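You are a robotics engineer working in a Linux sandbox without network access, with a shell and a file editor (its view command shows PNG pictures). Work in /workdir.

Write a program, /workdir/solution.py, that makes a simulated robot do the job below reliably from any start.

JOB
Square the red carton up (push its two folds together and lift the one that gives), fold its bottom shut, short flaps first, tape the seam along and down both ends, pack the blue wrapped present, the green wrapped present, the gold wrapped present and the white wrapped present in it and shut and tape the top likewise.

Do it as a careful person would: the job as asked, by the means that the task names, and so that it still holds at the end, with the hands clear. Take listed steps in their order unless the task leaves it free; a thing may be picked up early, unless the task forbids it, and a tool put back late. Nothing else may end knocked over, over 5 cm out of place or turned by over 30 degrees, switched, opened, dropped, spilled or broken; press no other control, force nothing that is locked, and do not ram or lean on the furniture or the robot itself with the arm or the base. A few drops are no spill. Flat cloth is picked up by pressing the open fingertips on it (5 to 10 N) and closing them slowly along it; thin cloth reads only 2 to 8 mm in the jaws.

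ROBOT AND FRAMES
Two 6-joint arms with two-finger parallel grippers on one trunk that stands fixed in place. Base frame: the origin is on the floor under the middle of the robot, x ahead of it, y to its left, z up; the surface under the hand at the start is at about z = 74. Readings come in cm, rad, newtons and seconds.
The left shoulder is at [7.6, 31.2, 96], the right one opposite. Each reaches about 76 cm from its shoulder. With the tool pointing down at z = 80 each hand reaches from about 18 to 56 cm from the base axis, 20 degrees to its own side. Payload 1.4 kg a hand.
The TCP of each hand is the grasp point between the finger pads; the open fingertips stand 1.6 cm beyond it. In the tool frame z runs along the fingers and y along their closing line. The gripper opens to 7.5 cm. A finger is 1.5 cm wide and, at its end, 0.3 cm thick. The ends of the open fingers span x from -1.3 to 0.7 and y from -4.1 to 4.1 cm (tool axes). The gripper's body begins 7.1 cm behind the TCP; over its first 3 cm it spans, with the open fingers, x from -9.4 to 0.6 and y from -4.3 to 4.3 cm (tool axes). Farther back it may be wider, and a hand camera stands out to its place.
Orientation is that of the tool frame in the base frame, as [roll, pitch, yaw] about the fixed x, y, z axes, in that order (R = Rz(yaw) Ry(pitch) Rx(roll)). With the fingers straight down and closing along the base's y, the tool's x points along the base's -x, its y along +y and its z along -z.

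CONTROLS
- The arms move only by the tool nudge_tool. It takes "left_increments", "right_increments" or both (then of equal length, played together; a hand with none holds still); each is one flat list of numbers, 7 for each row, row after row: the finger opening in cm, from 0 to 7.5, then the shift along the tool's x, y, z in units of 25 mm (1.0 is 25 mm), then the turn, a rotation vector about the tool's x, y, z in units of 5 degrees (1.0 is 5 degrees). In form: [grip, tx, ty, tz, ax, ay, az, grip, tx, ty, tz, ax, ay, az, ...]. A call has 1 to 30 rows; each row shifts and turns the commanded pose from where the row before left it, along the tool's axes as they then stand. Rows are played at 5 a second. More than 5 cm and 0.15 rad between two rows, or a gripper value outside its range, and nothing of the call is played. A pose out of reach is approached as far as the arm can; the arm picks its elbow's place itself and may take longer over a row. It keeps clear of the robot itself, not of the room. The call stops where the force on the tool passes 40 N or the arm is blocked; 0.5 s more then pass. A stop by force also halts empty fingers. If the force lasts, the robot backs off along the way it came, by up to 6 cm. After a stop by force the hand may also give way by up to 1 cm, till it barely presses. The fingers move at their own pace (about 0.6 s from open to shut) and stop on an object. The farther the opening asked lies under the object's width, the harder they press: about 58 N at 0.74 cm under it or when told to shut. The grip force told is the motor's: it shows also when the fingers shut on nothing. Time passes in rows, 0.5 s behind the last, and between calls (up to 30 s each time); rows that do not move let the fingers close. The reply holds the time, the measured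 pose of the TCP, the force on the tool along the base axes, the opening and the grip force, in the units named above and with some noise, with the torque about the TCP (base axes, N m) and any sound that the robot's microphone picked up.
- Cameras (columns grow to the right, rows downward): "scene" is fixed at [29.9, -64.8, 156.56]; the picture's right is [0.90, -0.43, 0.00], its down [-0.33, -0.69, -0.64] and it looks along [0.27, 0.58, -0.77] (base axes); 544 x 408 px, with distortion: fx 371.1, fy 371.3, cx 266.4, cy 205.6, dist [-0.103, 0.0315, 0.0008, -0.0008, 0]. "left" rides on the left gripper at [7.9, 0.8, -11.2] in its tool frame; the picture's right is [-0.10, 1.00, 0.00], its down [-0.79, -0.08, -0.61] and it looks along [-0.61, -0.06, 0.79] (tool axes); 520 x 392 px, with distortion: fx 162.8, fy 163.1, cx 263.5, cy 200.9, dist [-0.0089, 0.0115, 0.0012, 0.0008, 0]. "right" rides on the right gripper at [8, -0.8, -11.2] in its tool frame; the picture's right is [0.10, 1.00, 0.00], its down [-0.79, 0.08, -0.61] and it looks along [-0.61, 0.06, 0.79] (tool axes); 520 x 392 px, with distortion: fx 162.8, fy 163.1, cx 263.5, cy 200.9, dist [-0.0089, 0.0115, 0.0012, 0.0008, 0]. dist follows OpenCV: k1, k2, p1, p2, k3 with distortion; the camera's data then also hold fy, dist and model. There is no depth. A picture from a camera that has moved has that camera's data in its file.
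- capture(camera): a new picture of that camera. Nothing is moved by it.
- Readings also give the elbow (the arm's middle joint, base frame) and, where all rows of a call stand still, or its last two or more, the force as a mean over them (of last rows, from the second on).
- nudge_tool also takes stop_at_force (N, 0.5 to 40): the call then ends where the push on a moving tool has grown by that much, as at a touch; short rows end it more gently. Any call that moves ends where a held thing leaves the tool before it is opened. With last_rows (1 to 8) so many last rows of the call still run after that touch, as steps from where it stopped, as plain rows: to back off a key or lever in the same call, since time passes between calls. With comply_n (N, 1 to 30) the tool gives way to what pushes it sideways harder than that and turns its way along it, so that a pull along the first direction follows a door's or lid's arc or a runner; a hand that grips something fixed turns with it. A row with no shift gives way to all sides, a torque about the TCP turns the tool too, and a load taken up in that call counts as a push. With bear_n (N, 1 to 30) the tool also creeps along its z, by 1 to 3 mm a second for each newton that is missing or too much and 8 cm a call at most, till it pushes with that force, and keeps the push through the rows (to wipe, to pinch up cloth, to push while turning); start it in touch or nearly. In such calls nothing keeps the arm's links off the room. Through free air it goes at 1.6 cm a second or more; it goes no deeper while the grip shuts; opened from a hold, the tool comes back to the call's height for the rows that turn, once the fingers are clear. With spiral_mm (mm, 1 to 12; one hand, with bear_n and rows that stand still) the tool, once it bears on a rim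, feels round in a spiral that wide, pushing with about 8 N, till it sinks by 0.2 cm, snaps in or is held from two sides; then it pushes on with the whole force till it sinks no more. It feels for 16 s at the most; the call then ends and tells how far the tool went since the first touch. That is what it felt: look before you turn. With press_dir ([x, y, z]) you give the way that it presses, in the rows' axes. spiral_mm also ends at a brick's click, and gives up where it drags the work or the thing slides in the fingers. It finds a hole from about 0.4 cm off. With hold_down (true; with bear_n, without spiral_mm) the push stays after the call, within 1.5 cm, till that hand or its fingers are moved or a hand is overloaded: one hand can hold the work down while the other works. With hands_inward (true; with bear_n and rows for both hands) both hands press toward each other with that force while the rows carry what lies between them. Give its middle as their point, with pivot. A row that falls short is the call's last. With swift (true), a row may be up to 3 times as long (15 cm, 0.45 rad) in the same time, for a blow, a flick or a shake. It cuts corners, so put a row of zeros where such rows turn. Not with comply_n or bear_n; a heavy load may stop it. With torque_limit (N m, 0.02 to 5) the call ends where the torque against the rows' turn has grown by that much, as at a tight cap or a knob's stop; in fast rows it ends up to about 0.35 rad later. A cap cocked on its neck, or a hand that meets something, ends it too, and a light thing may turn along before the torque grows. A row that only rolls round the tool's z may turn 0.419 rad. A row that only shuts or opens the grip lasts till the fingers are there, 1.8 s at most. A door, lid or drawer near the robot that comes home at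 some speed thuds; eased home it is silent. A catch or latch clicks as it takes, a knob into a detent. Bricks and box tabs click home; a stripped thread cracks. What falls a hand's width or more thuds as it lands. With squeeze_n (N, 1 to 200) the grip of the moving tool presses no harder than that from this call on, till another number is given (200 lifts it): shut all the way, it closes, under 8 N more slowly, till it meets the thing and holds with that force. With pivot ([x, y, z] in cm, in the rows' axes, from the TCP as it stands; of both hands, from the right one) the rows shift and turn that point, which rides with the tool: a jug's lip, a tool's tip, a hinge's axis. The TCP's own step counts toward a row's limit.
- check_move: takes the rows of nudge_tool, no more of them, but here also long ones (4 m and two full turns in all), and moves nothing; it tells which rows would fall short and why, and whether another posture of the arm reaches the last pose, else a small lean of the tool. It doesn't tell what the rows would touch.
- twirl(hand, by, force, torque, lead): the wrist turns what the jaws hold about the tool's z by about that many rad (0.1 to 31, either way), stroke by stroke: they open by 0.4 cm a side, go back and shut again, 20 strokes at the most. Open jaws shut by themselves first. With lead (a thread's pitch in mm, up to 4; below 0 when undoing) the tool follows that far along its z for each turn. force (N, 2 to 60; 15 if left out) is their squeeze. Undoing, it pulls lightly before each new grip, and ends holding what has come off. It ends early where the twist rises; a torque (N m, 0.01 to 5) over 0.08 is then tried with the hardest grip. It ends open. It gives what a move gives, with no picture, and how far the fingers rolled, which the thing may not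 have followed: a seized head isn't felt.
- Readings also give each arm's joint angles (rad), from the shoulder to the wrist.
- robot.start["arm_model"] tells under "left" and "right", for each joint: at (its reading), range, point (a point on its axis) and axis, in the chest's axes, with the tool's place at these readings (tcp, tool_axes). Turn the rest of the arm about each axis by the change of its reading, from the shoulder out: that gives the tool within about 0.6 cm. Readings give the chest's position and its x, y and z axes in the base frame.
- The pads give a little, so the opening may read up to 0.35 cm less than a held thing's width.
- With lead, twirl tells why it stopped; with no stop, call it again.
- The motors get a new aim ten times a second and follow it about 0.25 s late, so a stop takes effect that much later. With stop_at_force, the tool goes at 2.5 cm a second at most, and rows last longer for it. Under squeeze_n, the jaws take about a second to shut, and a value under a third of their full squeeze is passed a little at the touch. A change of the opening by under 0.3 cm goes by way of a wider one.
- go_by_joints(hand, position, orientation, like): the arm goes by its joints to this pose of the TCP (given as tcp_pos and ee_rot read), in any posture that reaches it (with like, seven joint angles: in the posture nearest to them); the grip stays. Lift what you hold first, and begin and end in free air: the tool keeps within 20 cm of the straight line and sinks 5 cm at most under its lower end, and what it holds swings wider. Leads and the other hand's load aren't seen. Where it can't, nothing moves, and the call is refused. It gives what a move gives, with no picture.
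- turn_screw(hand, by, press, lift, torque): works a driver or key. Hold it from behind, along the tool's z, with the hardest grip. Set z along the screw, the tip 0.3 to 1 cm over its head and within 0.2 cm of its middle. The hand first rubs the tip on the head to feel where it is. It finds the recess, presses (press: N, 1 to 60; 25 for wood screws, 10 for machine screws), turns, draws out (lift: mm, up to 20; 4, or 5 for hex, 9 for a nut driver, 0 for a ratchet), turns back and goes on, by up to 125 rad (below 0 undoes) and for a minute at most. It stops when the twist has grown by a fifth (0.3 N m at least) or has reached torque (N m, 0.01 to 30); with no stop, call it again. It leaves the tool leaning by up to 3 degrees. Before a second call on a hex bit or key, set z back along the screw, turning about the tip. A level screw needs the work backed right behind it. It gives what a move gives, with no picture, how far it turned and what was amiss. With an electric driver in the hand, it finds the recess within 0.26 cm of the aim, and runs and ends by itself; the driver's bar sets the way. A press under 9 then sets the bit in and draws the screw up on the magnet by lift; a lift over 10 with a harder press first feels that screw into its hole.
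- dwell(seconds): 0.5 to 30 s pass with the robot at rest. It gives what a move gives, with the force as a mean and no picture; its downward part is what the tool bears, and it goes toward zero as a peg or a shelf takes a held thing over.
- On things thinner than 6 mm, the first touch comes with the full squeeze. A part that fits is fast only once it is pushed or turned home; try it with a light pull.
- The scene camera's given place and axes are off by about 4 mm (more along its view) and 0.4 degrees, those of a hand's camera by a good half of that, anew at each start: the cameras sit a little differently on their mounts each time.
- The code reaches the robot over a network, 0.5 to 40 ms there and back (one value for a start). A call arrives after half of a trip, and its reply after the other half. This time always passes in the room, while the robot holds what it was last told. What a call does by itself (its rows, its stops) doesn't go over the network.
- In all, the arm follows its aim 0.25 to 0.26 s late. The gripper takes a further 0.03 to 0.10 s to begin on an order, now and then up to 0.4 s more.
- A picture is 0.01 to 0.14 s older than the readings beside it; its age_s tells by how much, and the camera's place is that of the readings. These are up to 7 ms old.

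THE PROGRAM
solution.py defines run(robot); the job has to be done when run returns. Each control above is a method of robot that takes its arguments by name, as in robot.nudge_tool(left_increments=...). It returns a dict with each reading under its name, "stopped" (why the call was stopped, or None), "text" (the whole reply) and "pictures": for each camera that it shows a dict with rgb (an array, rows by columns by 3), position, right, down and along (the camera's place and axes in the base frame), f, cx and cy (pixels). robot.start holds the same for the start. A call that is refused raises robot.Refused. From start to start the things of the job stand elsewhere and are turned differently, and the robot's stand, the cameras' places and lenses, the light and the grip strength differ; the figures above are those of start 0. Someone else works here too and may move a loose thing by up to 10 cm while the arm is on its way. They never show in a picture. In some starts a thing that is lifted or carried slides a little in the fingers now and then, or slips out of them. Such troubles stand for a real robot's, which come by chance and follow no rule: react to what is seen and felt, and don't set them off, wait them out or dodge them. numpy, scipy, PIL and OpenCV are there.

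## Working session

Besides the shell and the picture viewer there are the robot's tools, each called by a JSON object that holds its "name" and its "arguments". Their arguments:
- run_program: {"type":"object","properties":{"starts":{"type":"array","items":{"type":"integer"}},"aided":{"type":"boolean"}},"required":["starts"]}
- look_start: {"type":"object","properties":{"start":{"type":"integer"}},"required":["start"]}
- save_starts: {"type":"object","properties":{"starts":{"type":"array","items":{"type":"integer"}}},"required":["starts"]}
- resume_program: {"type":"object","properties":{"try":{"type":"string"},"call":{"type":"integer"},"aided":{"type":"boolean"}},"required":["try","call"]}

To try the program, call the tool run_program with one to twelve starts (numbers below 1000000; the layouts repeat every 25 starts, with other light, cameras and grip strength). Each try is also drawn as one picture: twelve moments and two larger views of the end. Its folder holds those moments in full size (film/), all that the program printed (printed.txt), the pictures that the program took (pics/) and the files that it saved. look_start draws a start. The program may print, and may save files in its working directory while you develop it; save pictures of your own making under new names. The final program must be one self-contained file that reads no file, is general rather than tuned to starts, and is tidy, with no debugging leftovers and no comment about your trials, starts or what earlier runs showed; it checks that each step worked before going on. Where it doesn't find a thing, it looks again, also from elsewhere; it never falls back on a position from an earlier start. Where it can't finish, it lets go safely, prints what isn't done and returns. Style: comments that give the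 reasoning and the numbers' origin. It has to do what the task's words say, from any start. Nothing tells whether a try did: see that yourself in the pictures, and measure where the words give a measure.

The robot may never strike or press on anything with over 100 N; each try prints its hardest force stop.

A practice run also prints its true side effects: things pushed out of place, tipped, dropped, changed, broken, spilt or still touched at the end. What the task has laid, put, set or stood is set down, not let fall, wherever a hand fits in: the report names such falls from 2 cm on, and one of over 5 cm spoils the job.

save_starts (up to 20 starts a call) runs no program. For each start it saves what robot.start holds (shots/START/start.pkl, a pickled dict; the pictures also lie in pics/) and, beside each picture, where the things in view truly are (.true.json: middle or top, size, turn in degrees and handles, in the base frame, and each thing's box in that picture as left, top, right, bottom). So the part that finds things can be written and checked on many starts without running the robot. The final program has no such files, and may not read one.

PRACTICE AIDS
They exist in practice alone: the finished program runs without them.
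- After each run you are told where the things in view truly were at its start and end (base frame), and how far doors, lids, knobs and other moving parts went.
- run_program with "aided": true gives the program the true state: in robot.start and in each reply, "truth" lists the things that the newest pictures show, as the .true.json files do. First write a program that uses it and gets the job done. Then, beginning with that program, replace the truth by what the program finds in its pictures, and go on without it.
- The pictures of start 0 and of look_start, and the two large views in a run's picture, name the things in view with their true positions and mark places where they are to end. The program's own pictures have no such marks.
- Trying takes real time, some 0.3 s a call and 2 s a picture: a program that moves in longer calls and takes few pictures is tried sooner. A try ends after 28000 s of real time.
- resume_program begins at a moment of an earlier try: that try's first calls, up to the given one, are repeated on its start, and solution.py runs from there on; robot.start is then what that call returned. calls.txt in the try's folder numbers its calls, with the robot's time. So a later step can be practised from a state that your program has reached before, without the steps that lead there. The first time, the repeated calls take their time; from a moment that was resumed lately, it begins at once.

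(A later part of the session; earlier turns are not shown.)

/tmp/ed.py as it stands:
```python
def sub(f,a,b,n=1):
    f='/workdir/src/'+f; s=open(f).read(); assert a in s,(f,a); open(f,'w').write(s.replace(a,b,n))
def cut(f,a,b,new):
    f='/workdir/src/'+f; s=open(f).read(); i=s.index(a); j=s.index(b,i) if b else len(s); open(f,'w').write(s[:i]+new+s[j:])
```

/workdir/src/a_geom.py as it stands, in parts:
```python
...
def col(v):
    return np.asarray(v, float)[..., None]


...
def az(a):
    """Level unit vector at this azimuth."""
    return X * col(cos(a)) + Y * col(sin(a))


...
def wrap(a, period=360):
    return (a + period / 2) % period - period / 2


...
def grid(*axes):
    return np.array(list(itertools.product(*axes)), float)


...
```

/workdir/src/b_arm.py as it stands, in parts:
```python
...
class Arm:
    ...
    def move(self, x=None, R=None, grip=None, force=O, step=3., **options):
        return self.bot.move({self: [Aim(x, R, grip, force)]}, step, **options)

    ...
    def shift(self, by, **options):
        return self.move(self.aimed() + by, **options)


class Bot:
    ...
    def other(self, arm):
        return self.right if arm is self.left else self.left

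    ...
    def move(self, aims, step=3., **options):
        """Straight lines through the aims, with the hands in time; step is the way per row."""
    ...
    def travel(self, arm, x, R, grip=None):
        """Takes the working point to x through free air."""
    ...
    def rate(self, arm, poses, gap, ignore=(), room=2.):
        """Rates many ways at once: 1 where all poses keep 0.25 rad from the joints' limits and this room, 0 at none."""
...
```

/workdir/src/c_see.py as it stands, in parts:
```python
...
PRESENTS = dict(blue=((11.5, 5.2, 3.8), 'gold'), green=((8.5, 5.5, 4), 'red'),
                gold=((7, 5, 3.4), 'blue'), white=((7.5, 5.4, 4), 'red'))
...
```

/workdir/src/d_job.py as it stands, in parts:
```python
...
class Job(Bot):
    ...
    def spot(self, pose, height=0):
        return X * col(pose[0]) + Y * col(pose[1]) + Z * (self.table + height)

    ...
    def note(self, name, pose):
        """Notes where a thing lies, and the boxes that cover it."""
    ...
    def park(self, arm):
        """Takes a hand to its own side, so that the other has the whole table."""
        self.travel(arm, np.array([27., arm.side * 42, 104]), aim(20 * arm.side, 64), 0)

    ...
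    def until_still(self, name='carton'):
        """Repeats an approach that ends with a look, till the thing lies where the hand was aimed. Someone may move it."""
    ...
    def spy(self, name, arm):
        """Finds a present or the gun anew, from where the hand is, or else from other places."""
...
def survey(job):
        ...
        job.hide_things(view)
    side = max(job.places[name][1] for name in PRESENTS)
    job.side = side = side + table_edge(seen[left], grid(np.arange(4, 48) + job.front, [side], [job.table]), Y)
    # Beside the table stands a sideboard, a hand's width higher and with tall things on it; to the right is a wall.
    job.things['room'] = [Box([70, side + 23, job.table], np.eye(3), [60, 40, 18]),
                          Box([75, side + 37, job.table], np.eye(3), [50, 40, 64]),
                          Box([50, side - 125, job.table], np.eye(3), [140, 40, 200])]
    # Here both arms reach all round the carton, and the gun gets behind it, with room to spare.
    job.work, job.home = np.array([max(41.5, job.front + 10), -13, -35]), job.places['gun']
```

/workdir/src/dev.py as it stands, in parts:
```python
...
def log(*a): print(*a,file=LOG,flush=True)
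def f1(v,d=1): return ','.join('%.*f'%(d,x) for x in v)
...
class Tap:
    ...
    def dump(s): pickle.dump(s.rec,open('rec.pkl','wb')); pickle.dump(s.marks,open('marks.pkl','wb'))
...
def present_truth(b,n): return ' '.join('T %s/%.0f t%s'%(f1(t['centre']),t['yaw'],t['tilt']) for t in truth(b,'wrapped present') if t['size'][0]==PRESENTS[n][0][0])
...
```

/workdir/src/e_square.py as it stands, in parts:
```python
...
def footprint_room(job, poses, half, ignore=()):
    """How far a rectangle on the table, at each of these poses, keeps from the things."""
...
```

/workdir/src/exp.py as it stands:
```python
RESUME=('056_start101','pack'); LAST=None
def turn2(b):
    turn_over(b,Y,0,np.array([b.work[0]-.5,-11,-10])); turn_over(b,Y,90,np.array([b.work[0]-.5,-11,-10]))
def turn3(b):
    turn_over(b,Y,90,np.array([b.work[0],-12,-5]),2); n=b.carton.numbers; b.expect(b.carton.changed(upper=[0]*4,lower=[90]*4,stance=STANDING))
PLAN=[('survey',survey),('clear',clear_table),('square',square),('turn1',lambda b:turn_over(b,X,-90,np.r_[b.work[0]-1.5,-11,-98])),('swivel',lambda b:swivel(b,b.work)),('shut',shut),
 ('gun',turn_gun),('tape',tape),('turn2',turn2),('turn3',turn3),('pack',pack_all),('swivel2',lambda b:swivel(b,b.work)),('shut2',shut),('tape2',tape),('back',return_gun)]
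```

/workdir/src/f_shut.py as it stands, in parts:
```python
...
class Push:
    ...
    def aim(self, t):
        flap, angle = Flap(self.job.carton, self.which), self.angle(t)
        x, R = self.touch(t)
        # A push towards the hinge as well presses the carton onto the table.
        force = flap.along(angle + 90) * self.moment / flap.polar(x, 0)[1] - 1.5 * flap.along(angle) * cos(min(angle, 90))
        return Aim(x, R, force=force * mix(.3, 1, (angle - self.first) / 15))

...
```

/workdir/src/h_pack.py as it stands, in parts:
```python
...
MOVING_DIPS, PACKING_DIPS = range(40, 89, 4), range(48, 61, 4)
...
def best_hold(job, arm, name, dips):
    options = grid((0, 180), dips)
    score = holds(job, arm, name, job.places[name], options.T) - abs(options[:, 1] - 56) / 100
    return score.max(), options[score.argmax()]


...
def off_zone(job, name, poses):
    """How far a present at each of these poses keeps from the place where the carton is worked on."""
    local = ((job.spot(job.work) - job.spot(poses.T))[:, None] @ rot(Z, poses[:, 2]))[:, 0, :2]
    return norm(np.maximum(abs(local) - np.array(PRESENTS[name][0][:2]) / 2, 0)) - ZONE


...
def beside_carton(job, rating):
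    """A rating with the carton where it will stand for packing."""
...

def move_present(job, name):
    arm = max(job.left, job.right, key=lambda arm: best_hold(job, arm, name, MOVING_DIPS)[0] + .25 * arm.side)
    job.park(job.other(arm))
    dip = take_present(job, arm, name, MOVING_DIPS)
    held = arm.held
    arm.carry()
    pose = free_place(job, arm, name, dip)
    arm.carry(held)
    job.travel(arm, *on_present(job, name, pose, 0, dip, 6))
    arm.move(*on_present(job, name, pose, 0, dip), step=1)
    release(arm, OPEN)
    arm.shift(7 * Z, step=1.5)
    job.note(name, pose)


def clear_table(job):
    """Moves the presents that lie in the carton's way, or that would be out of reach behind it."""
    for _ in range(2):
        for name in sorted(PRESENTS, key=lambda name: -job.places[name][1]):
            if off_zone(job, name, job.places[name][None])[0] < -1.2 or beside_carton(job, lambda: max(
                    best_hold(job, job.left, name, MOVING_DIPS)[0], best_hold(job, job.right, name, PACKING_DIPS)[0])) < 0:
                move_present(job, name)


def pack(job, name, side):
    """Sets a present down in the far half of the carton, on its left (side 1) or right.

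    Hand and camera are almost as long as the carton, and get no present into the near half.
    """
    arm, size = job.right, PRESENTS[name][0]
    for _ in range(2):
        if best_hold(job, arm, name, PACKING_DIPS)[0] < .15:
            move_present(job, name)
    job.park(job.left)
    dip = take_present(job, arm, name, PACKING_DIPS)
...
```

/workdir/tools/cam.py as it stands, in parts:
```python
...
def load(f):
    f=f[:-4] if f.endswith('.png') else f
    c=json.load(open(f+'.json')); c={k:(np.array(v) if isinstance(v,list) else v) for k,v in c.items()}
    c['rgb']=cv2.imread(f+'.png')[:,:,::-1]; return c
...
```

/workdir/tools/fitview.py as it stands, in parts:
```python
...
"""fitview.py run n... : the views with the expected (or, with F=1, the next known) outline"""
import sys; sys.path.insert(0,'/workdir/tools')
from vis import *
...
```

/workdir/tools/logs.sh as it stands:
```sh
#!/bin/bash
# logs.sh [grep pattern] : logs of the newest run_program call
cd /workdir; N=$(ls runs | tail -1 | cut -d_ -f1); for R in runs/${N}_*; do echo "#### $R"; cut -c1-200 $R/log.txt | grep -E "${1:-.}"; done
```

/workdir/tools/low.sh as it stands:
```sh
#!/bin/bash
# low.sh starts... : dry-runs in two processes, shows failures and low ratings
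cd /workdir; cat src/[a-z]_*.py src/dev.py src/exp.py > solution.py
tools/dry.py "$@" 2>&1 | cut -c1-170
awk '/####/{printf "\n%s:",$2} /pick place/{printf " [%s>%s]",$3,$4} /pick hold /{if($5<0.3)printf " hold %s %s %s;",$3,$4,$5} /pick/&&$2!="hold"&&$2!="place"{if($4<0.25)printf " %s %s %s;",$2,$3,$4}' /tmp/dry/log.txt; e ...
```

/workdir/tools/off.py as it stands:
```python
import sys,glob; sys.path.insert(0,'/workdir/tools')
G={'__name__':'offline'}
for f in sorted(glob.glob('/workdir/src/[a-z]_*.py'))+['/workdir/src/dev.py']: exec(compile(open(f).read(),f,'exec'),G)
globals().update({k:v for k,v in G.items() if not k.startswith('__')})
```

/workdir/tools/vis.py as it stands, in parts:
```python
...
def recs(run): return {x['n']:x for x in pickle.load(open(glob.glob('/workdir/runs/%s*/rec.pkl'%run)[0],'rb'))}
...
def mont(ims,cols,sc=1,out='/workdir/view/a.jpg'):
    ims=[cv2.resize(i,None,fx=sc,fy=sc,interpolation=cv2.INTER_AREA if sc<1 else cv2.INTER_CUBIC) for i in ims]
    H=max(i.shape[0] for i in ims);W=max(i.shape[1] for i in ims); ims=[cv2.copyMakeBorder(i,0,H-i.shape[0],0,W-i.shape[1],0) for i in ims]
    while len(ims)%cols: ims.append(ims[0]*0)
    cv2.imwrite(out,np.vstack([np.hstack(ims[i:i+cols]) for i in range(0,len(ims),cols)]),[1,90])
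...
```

```bash
cd /workdir && python3 - <<'E'
import sys,re; sys.path.insert(0,'/workdir/tools')
from ed import *
cut('h_pack.py',"def move_present","    job.park(job.other(arm))","""def graspable(job, name):
    return max(best_hold(job, arm, name, MOVING_DIPS)[0] for arm in (job.left, job.right)) > .1


def pull_in(job, name):
    \"\"\"Hooks a fingertip over the far edge of a present that lies across the arm's way, and draws that end closer.\"\"\"
    size, way = PRESENTS[name][0], 7

    def hook(arm, end, heading, dip, above=0, pulled=0):
        pose = job.places[name]
        bearing, across = arm.bearing(job.spot(pose)), az(pose[2] + 90)
        edge = job.spot(pose, size[2] - 1 + above) + across * np.sign(across @ az(bearing)) * size[1] / 2
        beyond = .8 + 1 / np.tan(np.radians(dip)) - pulled
        return edge + az(pose[2]) * col(end * (size[0] / 2 - 1.7)) + az(bearing + heading) * col(beyond), aim(bearing + heading, dip)

    def merit(arm):
        drawn = np.c_[(job.spot(job.places[name]) - way / 2 * az(arm.bearing(job.spot(job.places[name])) + options[:, 1]))[:, :2],
                      np.full(len(options), job.places[name][2])]
        rating = job.rate(arm, [hook(arm, *options.T, *where) for where in ((4, 0), (0, 0), (0, way))], 0, (name, 'arm'), .6)
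        # The end that is nearer already comes round soonest.
        nearer = -options[:, 0] * (az(job.places[name][2]) @ az(arm.bearing(job.spot(job.places[name]))))
        return (np.minimum(rating, .5) + np.minimum(footprint_room(job, drawn, np.array(size[:2]) / 2, (name,)), 0) / 8
                + nearer / 2 + options[:, 2] / 100 - abs(options[:, 1]) / 200)

    options = grid((-1, 1), range(-30, 31, 10), range(34, 67, 4))
    for _ in job.until_still(name):
        arm = max(job.left, job.right, key=lambda arm: merit(arm).max())
        option = options[merit(arm).argmax()]
        log('   pick hook', arm.name, '%.2f' % merit(arm).max(), option)
        job.park(job.other(arm))
        job.travel(arm, *hook(arm, *option, 6, 2), 0)
        job.spy(name, arm)
    job.move({arm: [hook(arm, *option, 3), hook(arm, *option)]}, 1)
    arm.move(*hook(arm, *option, 0, way), force=-Z, step=.8)
    arm.shift(6 * Z, step=1.5)
    job.spy(name, arm)
    note(job, 'pulled', f1(job.places[name]), present_truth(job, name))


def move_present(job, name):
    for _ in range(4):
        if not graspable(job, name):
            pull_in(job, name)
    arm = max(job.left, job.right, key=lambda arm: best_hold(job, arm, name, MOVING_DIPS)[0] + .25 * arm.side)
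""")
cut('h_pack.py',"    for _ in range(2):\n        for name in sorted(PRESENTS","\n\ndef pack(","""    def astray(name):
        return off_zone(job, name, job.places[name][None])[0] < -1.2 or beside_carton(job, lambda: max(
            best_hold(job, job.left, name, MOVING_DIPS)[0], best_hold(job, job.right, name, PACKING_DIPS)[0])) < 0

    # Those that can be grasped go first, which may free the others.
    for last in (False, False, True):
        for name in sorted(PRESENTS, key=lambda name: -job.places[name][1]):
            if astray(name) and (last or graspable(job, name)):
                move_present(job, name)
""")
sub('d_job.py',"job.front + 10), -13, -35])","job.front + 10), np.clip(side - 32, -16, -13), -35])")
sub('exp.py',"np.r_[b.work[0]-1.5,-11,-98]","np.r_[b.work[:2]+[-1.5,2],-98]")
sub('exp.py',"np.array([b.work[0]-.5,-11,-10])","np.r_[b.work[:2]+[-.5,2],-10]",2)
sub('exp.py',"np.array([b.work[0],-12,-5])","np.r_[b.work[:2]+[0,1],-5]")
E
cat >> tools/dry_patch.py <<'E'
_pull=pull_in
def pull_in(job,name):
    _pull(job,name); p=job.places[name]; a=job.left if p[1]>0 else job.right; b=a.bearing(job.spot(p)); job.note(name,np.r_[p[:2]-4*az(b)[:2],b+wrap(p[2]-b,180)*.5])
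E
python3 - <<'E'
import pickle,numpy as np
S=pickle.load(open('/workdir/view/surveys.pkl','rb'))
for n,(d,st) in S.items(): d['job']['work'][1]=np.clip(d['job']['side']-32,-16,-13)
pickle.dump(S,open('/workdir/view/surveys.pkl','wb'))
E
sed -i 's/\/pick hold \//\/pick hook \/{printf " HOOK %s %s;",$3,$4} \/pick hold \//' tools/low.sh
NOPICK=1 tools/mk.sh; tools/low.sh 100 103 104 105 106 110 111
```

```text
resume at call 360
dry ok sim 366 cpu 8.1
100 dry ok sim 815 cpu 23.0
103 dry ok sim 818 cpu 20.8
104 dry ok sim 798 cpu 21.2
105 dry ok sim 808 cpu 34.7
106 dry ok sim 789 cpu 22.1
110 dry ok sim 789 cpu 25.4
111 dry ok sim 788 cpu 23.9

100: HOOK left 1.42; [white>1.11] HOOK right 1.39; [gold>1.10] [blue>1.02] [green>1.20]
103: [blue>1.14] HOOK left 1.40; [white>0.82] HOOK right 1.35; [blue>0.66] HOOK left 1.48; [gold>0.25] [gold>1.09]
104: HOOK left 1.45; [white>1.07] [blue>1.20] [green>1.15] [gold>1.18]
105: [blue>0.69] [gold>0.81] [white>1.15]
106: [blue>1.18] [gold>1.19] HOOK left 1.30; hold green left 0.18; [green>1.08] [white>1.19]
110: [blue>1.19] [green>1.17] hold gold left 0.24; [gold>1.12] [white>1.09]
111: [green>1.19] HOOK right 1.40; [gold>1.07] [blue>1.19] [white>1.16]
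```

{"name": "resume_program", "arguments": {"try": "056_start101", "call": 360, "aided": true}}

```text
start 101: the program ran to its end; ended at 732 s after 50 calls; force stops 0; side effects: present green is still touched; picture: runs/058_start101/film.png
truly, at the start (base frame, cm): red carton middle [49.6, -23.3, 74.2], turned -78.0 degrees; wrapped present middle [36.0, 3.9, 75.9], turned -14.0 degrees; red carton inside top [45.2, -24.3, 82.3], turned -78.0 degrees; wrapped present middle [36.9, 16.5, 76.0], turned -100.0 degrees; wrapped present middle [53.6, 11.4, 75.7], turned 150.0 degrees; wrapped present middle [49.3, 0.7, 76.0], turned 114.0 degrees; red carton left bottom flap middle [40.4, -22.2, 74.8], turned to 0.0 degrees (shut 90.0, open 0.0); red carton front bottom flap middle [40.7, -25.2, 74.2], turned to 0.0 degrees (shut 90.0, open 0.0); red carton left wall middle [49.0, -20.4, 74.8], turned to 2.0 degrees (shut 90.0, open 0.0); red carton back bottom flap middle [44.0, -40.9, 75.1], turned to 0.0 degrees (shut 90.0, open 0.0); red carton left top flap middle [57.5, -18.6, 74.8], turned to 0.0 degrees (shut 90.0, open 0.0); red carton back wall middle [52.9, -39.0, 75.1], turned to 178.0 degrees (shut 90.0, open 0.0); red carton front top flap middle [58.5, -21.5, 74.2], turned to 0.0 degrees (shut 90.0, open 0.0); kettle switch middle [63.8, 51.3, 85.8], turned to 0.0 degrees (shut 0.0, open 14.0); red carton back top flap middle [61.8, -37.1, 75.1], turned to 0.0 degrees (shut 90.0, open 0.0)
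truly, at the end (base frame, cm): red carton middle [41.2, -4.1, 79.2], turned 14.0 degrees; wrapped present middle [47.2, -13.8, 76.6], turned 14.0 degrees; red carton inside top [43.3, -12.0, 74.8], turned 14.0 degrees; wrapped present middle [47.7, -8.3, 80.4], turned -167.0 degrees; wrapped present middle [44.9, 14.6, 76.0], turned -118.0 degrees; red carton right wall middle [54.0, -9.2, 79.2], turned to 90.4 degrees (shut 90.0, open 0.0); red carton right bottom flap middle [50.1, -10.2, 74.5], turned to 89.8 degrees (shut 90.0, open 0.0); red carton right top flap middle [54.1, -9.2, 88.0], turned to -1.4 degrees (shut 90.0, open 0.0); red carton front bottom flap middle [42.2, -8.0, 74.2], turned to 90.1 degrees (shut 90.0, open 0.0); red carton back bottom flap middle [44.2, -16.0, 74.2], turned to 89.9 degrees (shut 90.0, open 0.0); red carton front top flap middle [41.2, -4.0, 88.4], turned to -1.5 degrees (shut 90.0, open 0.0); red carton back wall middle [45.2, -20.0, 79.2], turned to 89.6 degrees (shut 90.0, open 0.0); red carton back top flap middle [45.2, -19.9, 88.4], turned to 0.4 degrees (shut 90.0, open 0.0); red carton left wall middle [32.4, -14.8, 79.3], turned to 90.4 degrees (shut 90.0, open 0.0); red carton left top flap middle [32.4, -14.8, 88.0], turned to 0.7 degrees (shut 90.0, open 0.0); carton leaflet middle [79.9, -18.8, 87.3], turned -96.0 degrees
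truly, parts that move: red carton left bottom flap turns from 90 (shut) to 0 (open) degrees: 0 at the start, 0 to 89.9 on the way, 89.9 at the end; red carton front bottom flap turns from 90 (shut) to 0 (open) degrees: 0 at the start, 0 to 90.2 on the way, 90.1 at the end; red carton left wall turns from 90 (shut) to 0 (open) degrees: 2 at the start, 2 to 90.4 on the way, 90.4 at the end; red carton back bottom flap turns from 90 (shut) to 0 (open) degrees: 0 at the start, 0 to 89.9 on the way, 89.9 at the end; red carton left top flap turns from 90 (shut) to 0 (open) degrees: 0 at the start, 0 to 0.7 on the way, 0.7 at the end; red carton back wall turns from 90 (shut) to 0 (open) degrees: 178 at the start, 89.6 to 178 on the way, 89.6 at the end; red carton front top flap turns from 90 (shut) to 0 (open) degrees: 0 at the start, -3.2 to 1.1 on the way, -1.5 at the end; kettle switch turns from 0 (shut) to 14 (open) degrees: 0 at the start, 0 to 0 on the way, 0 at the end
```

```bash
cd /workdir && tools/logs.sh | grep -vE ' aim |rip|down|  [rl] th' | cut -c1-150
```

```text
#### runs/058_start101
== pack 360 t654
   pick swivel right 1.00 [  0. -10.   1.  -1.   1.]
364 see 41.5,-11.2,79.2/-5 r90 f0,0,0,0 q0.70 r -0.2,-0.7,-0.1,-1.1,0.6,3.8 T 41.5,-12.2,79.2/-4 r90 bb90 lb90 rb90 
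372 see 42.1,-11.7,79.2/16 r91 f0,0,0,0 q0.60 r 0.2,-0.8,0.0,-1.1,-0.2,3.9 T 42.0,-12.8,79.2/17 r90 bb90 lb90 rb90 
   pick hold blue right 1.00 [ 0. 56.]
379 took blue gap 5.21 34.6,6.9,14.2 T 34.2,6.3,75.9/15 t0 T 42.0,-12.8,79.2/17 r90 fb90
   pick pack right 1.00 [0.]
383 see 42.2,-12.4,79.2/16 r91 f0,0,0,0 q0.64 r -0.0,-0.7,-0.2,-2.0,-0.2,3.3 T 42.0,-12.8,79.2/17 r90 bb90 fb90 rb90 
391 packed T 46.5,-14.8,76.6/16 t0 T 42.5,-13.0,79.2/16 r90 bb90 fb90 rb90
   pick hold green right 1.00 [ 0. 56.]
399 took green gap 5.49 36.7,17.8,80.8 T 36.9,16.5,76.0/-100 t0 T 42.5,-13.1,79.2/16 r90 fb90
   pick pack right 1.00 [0.]
403 see 42.8,-12.8,79.2/14 r92 f0,0,0,0 q0.62 r 0.0,-0.7,-0.1,-2.2,-0.2,3.2 T 42.5,-13.1,79.2/16 r90 bb90 fb90 rb90 
TROUBLE the green present does not go in
```

```bash
cd /workdir && tools/logs.sh | grep -E 'down|packed|took' | cut -c1-150; python3 - <<'E'
import sys; sys.path.insert(0,'/workdir/tools')
from vis import *
fs=sorted(glob.glob('runs/058*/pics/*.png'))
mont([cv2.imread(f) for f in fs[-4:]],2,1)
R=recs('058_start101')
for n in range(403,411):
    if n in R: print(n,[ (t['centre'],t['yaw'],t['tilt']) for t in R[n]['truth'] if t['name']=='wrapped present' and t['size'][0] in(8.5,11.5)])
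E
```

```text
379 took blue gap 5.21 34.6,6.9,14.2 T 34.2,6.3,75.9/15 t0 T 42.0,-12.8,79.2/17 r90 fb90
384 down -0.2,-0.1,-0.6 -0.2,0.3,1.6 T 42.0,-12.8,79.2/17 r90 bb90 fb90 rb90
385 down -0.2,-0.0,-0.2 0.6,0.5,0.1 T 42.0,-12.8,79.2/17 r90 bb90 fb90 rb90
386 down -0.1,-0.1,-0.2 0.6,0.5,-0.1 T 42.0,-12.8,79.2/17 r90 bb90 fb90 rb90
387 down -0.0,0.0,-0.2 0.8,0.6,-0.4 T 42.0,-12.8,79.2/17 r90 bb90 fb90 rb90
388 down -0.0,0.1,-0.4 0.1,0.2,0.8 T 42.4,-12.6,79.2/16 r90 bb90 fb90 rb90
389 down 0.1,0.1,-0.1 1.0,0.6,-0.7 T 42.4,-12.6,79.2/16 r90 bb90 fb90 rb90
391 packed T 46.5,-14.8,76.6/16 t0 T 42.5,-13.0,79.2/16 r90 bb90 fb90 rb90
399 took green gap 5.49 36.7,17.8,80.8 T 36.9,16.5,76.0/-100 t0 T 42.5,-13.1,79.2/16 r90 fb90
404 down -0.1,-0.0,0.1 0.8,0.9,-0.6 T 42.5,-13.1,79.2/16 r90 bb90 fb90 rb90
405 down 0.0,-0.1,-0.1 0.6,0.8,-0.2 T 42.5,-13.1,79.2/16 r90 bb90 fb90 rb90
406 down 0.4,-0.2,0.6 1.0,0.9,-2.0 T 42.5,-13.1,79.2/16 r90 bb90 fb90 ft-3 rb90
407 down -0.1,-0.2,0.2 0.8,1.0,-1.2 T 42.5,-12.8,79.2/17 r90 bb90 fb90 rb90
408 down 0.2,-0.2,1.1 3.3,2.1,-5.7 T 42.4,-12.3,79.2/15 r90 bb90 fb90 rb90
409 down 1.2,-0.1,2.9 6.3,3.8,-12.2 T 43.2,-12.1,79.2/14 r90 bb90 fb90 rb90
403 [([46.5, -14.8, 76.6], 16.0, 0), ([45.6, -7.7, 97.8], -165.0, 1)]
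404 [([46.5, -14.8, 76.6], 16.0, 0), ([46.2, -8.2, 96.3], -166.0, 1)]
405 [([46.5, -14.8, 76.6], 16.0, 0), ([46.4, -8.3, 92.7], -166.0, 1)]
406 [([46.5, -14.8, 76.6], 16.0, 0), ([46.9, -8.5, 88.4], -166.0, 2)]
407 [([46.5, -14.4, 76.6], 17.0, 0), ([46.5, -8.8, 84.0], -166.0, 1)]
408 [([46.3, -14.1, 76.6], 15.0, 0), ([46.8, -8.7, 80.4], -167.0, 2)]
409 [([47.2, -13.8, 76.6], 14.0, 0), ([47.7, -8.3, 80.4], -167.0, 3)]
410 [([47.2, -13.8, 76.6], 14.0, 0), ([47.7, -8.3, 80.4], -167.0, 3)]
```

View /workdir/view/a.jpg

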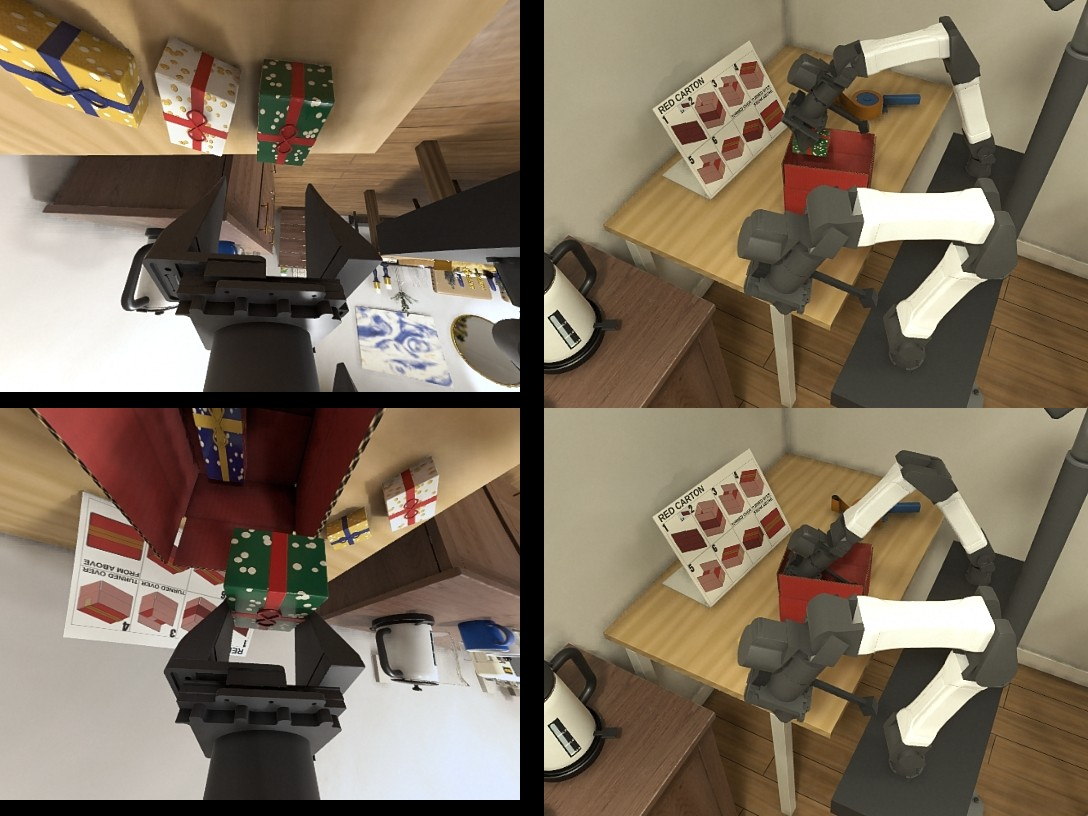

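```bash
cd /workdir; wc -l src/*.py tools/*; cat src/h_pack.py
```

```text
    97 src/a_geom.py
   321 src/b_arm.py
   333 src/c_see.py
   257 src/d_job.py
    84 src/dev.py
   290 src/e_square.py
     7 src/exp.py
   175 src/f_shut.py
   209 src/g_tape.py
   221 src/h_pack.py
    28 tools/calfit.py
    37 tools/calib.py
    12 tools/calls.py
    26 tools/cam.py
    37 tools/dry.py
    32 tools/dry_patch.py
     4 tools/ed.py
    11 tools/fitview.py
    23 tools/gunmap.py
     4 tools/last.sh
    19 tools/lay.py
     3 tools/logs.sh
     5 tools/low.sh
     1 tools/mk.sh
    12 tools/mont.py
     4 tools/off.py
    12 tools/rec.py
    17 tools/sheet.py
    57 tools/spots.py
    32 tools/vis.py
  2370 total


# ---------------------------------------------------------------- the presents
SQUEEZE = 20                              # N: holds a present, and does not crush it
MOVING_DIPS, PACKING_DIPS = range(40, 89, 4), range(48, 61, 4)
ZONE = np.hypot(LONG, SHORT) + 3          # the carton is swivelled within this radius


def hand_middle(dip):
    """How far the TCP lies ahead of the middle of the hand's shadow, which begins with the camera."""
    return (8.6 * sin(dip) + 11.8 * cos(dip) + 2 - np.maximum(9.4 * sin(dip) - 7.1 * cos(dip), 3.5)) / 2


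def hold_ahead(name, dip):
    """How far ahead of its middle a present is held, so that the hand with it passes the carton's flaps."""
    return np.maximum(hand_middle(dip) + PRESENTS[name][0][0] / 2 + 1.2 - LONG, 0)


def on_present(job, name, pose, turn, dip, above=0):
    """A hand across a present's width, 1 cm under its top. turn is 0 or 180, for the end from which it comes."""
    heading = pose[2] + turn
    R = aim(heading, dip)
    return job.spot(pose, PRESENTS[name][0][2] - 1 + above) + az(heading) * col(hold_ahead(name, dip)) + R @ TIP, R


def holds(job, arm, name, pose, options):
    """Rates ways (turn, dip) of taking a present at a pose."""
    return job.rate(arm, [on_present(job, name, pose, *options, above) for above in (0, 3, 7)], 6.4, (name, 'arm'), .6)


def best_hold(job, arm, name, dips):
    options = grid((0, 180), dips)
    score = holds(job, arm, name, job.places[name], options.T) - abs(options[:, 1] - 56) / 100
    return score.max(), options[score.argmax()]


def take_present(job, arm, name, dips):
    """Lifts a present, and returns the hand's dip."""
    for _ in job.until_still(name):
        score, way = best_hold(job, arm, name, dips)
        log('   pick hold', name, arm.name, '%.2f' % score, way)
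        if score < -.4:
            raise Trouble('the %s present cannot be reached' % name)
        job.travel(arm, *on_present(job, name, job.places[name], *way, 7), OPEN)
        job.spy(name, arm)
    pose, size = job.places[name], PRESENTS[name][0]
    way = best_hold(job, arm, name, way[1:])[1]
    job.travel(arm, *on_present(job, name, pose, *way, 6), OPEN)
    x = on_present(job, name, pose, *way)[0]
    arm.move(x + 3.5 * Z, step=1)
    # The jaws have 1 cm to spare on each side, so the way down makes up for the arm's lag.
    arm.move(x - .7 * (arm.point() - arm.aimed()) * [1, 1, 0], step=1)
    arm.move(grip=0, squeeze_n=SQUEEZE)
    note(job, 'took', name, 'gap %.2f' % arm.gap(), f1(pose), present_truth(job, name))
    if abs(arm.gap() - size[1]) > .6:
        raise Trouble('the hand missed the %s present' % name)
    balls = job.spot(pose, 2) + grid(np.linspace(-1, 1, 4) * (size[0] / 2 - 1.5), (-1, 1), [0]) @ rot(Z, pose[2]).T
    arm.carry(np.c_[(balls - x) @ arm.R + TIP, [2] * 8])
    del job.things[name]
    if not arm.shift(5 * Z, step=1.5):
        raise Trouble('the %s present was not lifted' % name)
    return way[1]


def release(arm, gap):
    arm.move(force=-1.5 * Z, step=.3)
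    arm.move(grip=gap, squeeze_n=200)
    arm.carry()


def packing_pose(job):
    """The carton lies along the right arm for packing."""
    return np.r_[job.work[:2], job.right.bearing(job.spot(job.work)) - 8]


def off_zone(job, name, poses):
    """How far a present at each of these poses keeps from the place where the carton is worked on."""
    local = ((job.spot(job.work) - job.spot(poses.T))[:, None] @ rot(Z, poses[:, 2]))[:, 0, :2]
    return norm(np.maximum(abs(local) - np.array(PRESENTS[name][0][:2]) / 2, 0)) - ZONE


def free_place(job, arm, name, dip):
    """A place out of the carton's way where this hand can set a present down, at best one from where it can be packed."""
    poses = grid(np.arange(job.front + 4, 62, 1.5), np.arange(-6, job.side - 2, 1.5), range(-90, 91, 15))
    half = np.array(PRESENTS[name][0][:2]) / 2
    inside = np.minimum(poses[:, 0] - job.front - half @ abs(az(poses[:, 2])).T[:2], job.side - poses[:, 1] - half @ abs(az(poses[:, 2])).T[1::-1])
    room = np.min([footprint_room(job, poses, half, (name,)) - 1.5, off_zone(job, name, poses), inside], 0)
    poses, room = poses[room > -1], room[room > -1]
    if not len(poses):
        raise Trouble('there is no room for the %s present' % name)
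    score = np.minimum(holds(job, arm, name, poses.T, (0, dip)), .4 + room / 3)
    with_carton = np.clip(beside_carton(job, lambda: holds(job, job.right, name, poses.T, (0, 52))), -.3, .6)
    score = np.minimum(score, .6) + with_carton * (score > 0) - norm(poses[:, :2] - job.places[name][:2]) / 150
    log('   pick place', name, '%.2f' % score.max(), '%.2f' % with_carton[score.argmax()], poses[score.argmax()])
    return poses[score.argmax()]


def beside_carton(job, rating):
    """A rating with the carton where it will stand for packing."""
    now = job.things['carton']
    job.things['carton'] = [Carton([*packing_pose(job), 90] + [0] * 8, STANDING, job.table).bounds()]
    score = rating()
    job.things['carton'] = now
    return score


def graspable(job, name):
    return max(best_hold(job, arm, name, MOVING_DIPS)[0] for arm in (job.left, job.right)) > .1


def pull_in(job, name):
    """Hooks a fingertip over the far edge of a present that lies across the arm's way, and draws that end closer."""
    size, way = PRESENTS[name][0], 7

    def hook(arm, end, heading, dip, above=0, pulled=0):
        pose = job.places[name]
        bearing, across = arm.bearing(job.spot(pose)), az(pose[2] + 90)
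        edge = job.spot(pose, size[2] - 1 + above) + across * np.sign(across @ az(bearing)) * size[1] / 2
        beyond = .8 + 1 / np.tan(np.radians(dip)) - pulled
        return edge + az(pose[2]) * col(end * (size[0] / 2 - 1.7)) + az(bearing + heading) * col(beyond), aim(bearing + heading, dip)

    def merit(arm):
        drawn = np.c_[(job.spot(job.places[name]) - way / 2 * az(arm.bearing(job.spot(job.places[name])) + options[:, 1]))[:, :2],
                      np.full(len(options), job.places[name][2])]
        rating = job.rate(arm, [hook(arm, *options.T, *where) for where in ((4, 0), (0, 0), (0, way))], 0, (name, 'arm'), .6)
        # The end that is nearer already comes round soonest.
        nearer = -options[:, 0] * (az(job.places[name][2]) @ az(arm.bearing(job.spot(job.places[name]))))
        return (np.minimum(rating, .5) + np.minimum(footprint_room(job, drawn, np.array(size[:2]) / 2, (name,)), 0) / 8
                + nearer / 2 + options[:, 2] / 100 - abs(options[:, 1]) / 200)

    options = grid((-1, 1), range(-30, 31, 10), range(34, 67, 4))
    for _ in job.until_still(name):
        arm = max(job.left, job.right, key=lambda arm: merit(arm).max())
        option = options[merit(arm).argmax()]
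        log('   pick hook', arm.name, '%.2f' % merit(arm).max(), option)
        job.park(job.other(arm))
        job.travel(arm, *hook(arm, *option, 6, 2), 0)
        job.spy(name, arm)
    job.move({arm: [hook(arm, *option, 3), hook(arm, *option)]}, 1)
    arm.move(*hook(arm, *option, 0, way), force=-Z, step=.8)
    arm.shift(6 * Z, step=1.5)
    job.spy(name, arm)
    note(job, 'pulled', f1(job.places[name]), present_truth(job, name))


def move_present(job, name):
    for _ in range(4):
        if not graspable(job, name):
            pull_in(job, name)
    arm = max(job.left, job.right, key=lambda arm: best_hold(job, arm, name, MOVING_DIPS)[0] + .25 * arm.side)
    job.park(job.other(arm))
    dip = take_present(job, arm, name, MOVING_DIPS)
    held = arm.held
    arm.carry()
    pose = free_place(job, arm, name, dip)
    arm.carry(held)
    job.travel(arm, *on_present(job, name, pose, 0, dip, 6))
    arm.move(*on_present(job, name, pose, 0, dip), step=1)
    release(arm, OPEN)
    arm.shift(7 * Z, step=1.5)
    job.note(name, pose)


def clear_table(job):
    """Moves the presents that lie in the carton's way, or that would be out of reach behind it."""
    def astray(name):
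        return off_zone(job, name, job.places[name][None])[0] < -1.2 or beside_carton(job, lambda: max(
            best_hold(job, job.left, name, MOVING_DIPS)[0], best_hold(job, job.right, name, PACKING_DIPS)[0])) < 0

    # Those that can be grasped go first, which may free the others.
    for last in (False, False, True):
        for name in sorted(PRESENTS, key=lambda name: -job.places[name][1]):
            if astray(name) and (last or graspable(job, name)):
                move_present(job, name)


def pack(job, name, side):
    """Sets a present down in the far half of the carton, on its left (side 1) or right.

    Hand and camera are almost as long as the carton, and get no present into the near half.
    """
    arm, size = job.right, PRESENTS[name][0]
    for _ in range(2):
        if best_hold(job, arm, name, PACKING_DIPS)[0] < .15:
            move_present(job, name)
    job.park(job.left)
    dip = take_present(job, arm, name, PACKING_DIPS)
    floor = size[2] - 1 + 2 * BOARD + job.table - job.carton.rim[2]

    def over(above, tilt=0):
        R = aim(job.carton.yaw, dip - tilt)
        return job.carton.at(hand_middle(dip - tilt), 3.3 * side, above) + R @ TIP, R

    # High up the arm cannot point down as steeply; tipped up, the present also passes the flaps' edges sooner.
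    tilts = grid(range(0, 17, 2))
    for _ in job.until_still():
        tilt = job.choose(arm, tilts, lambda tilt: [over(FLAP + 6, tilt)], size[1], ('carton',), tilts[:, 0] / 40)[0]
        job.travel(arm, *over(FLAP + 6, tilt))
        job.look(arm, shift=.7)
    miss = O
    for above, part in ((FLAP + 4.5, 1), (FLAP + 1, .8), (4, .5), (0, 0), (floor + 2, 0), (floor, 0)):
        x, R = over(above, tilt * part)
        arm.move(x - miss, R, step=1)
        note(job, 'down', f1((arm.point() - x) @ rot(Z, job.carton.yaw)), f1(arm.pushing()))
        if (arm.point() - x)[2] > 1.5:
            raise Trouble('the %s present does not go in' % name)
        miss = miss + .6 * (arm.point() - x) * [1, 1, 0]
    release(arm, size[1] + 1)
    note(job, 'packed', present_truth(job, name))
    job.move({arm: [over(floor + 3), over(0), over(4, tilt / 2), over(FLAP + 6, tilt)]}, 1.5)
    del job.places[name]


def pack_all(job):
    swivel(job, packing_pose(job))
    pack(job, 'blue', -1)
    pack(job, 'green', 1)
    swivel(job, packing_pose(job) + [0, 0, 90], 1)
    swivel(job, packing_pose(job), 1)
    pack(job, 'gold', 1)
    pack(job, 'white', -1)
```

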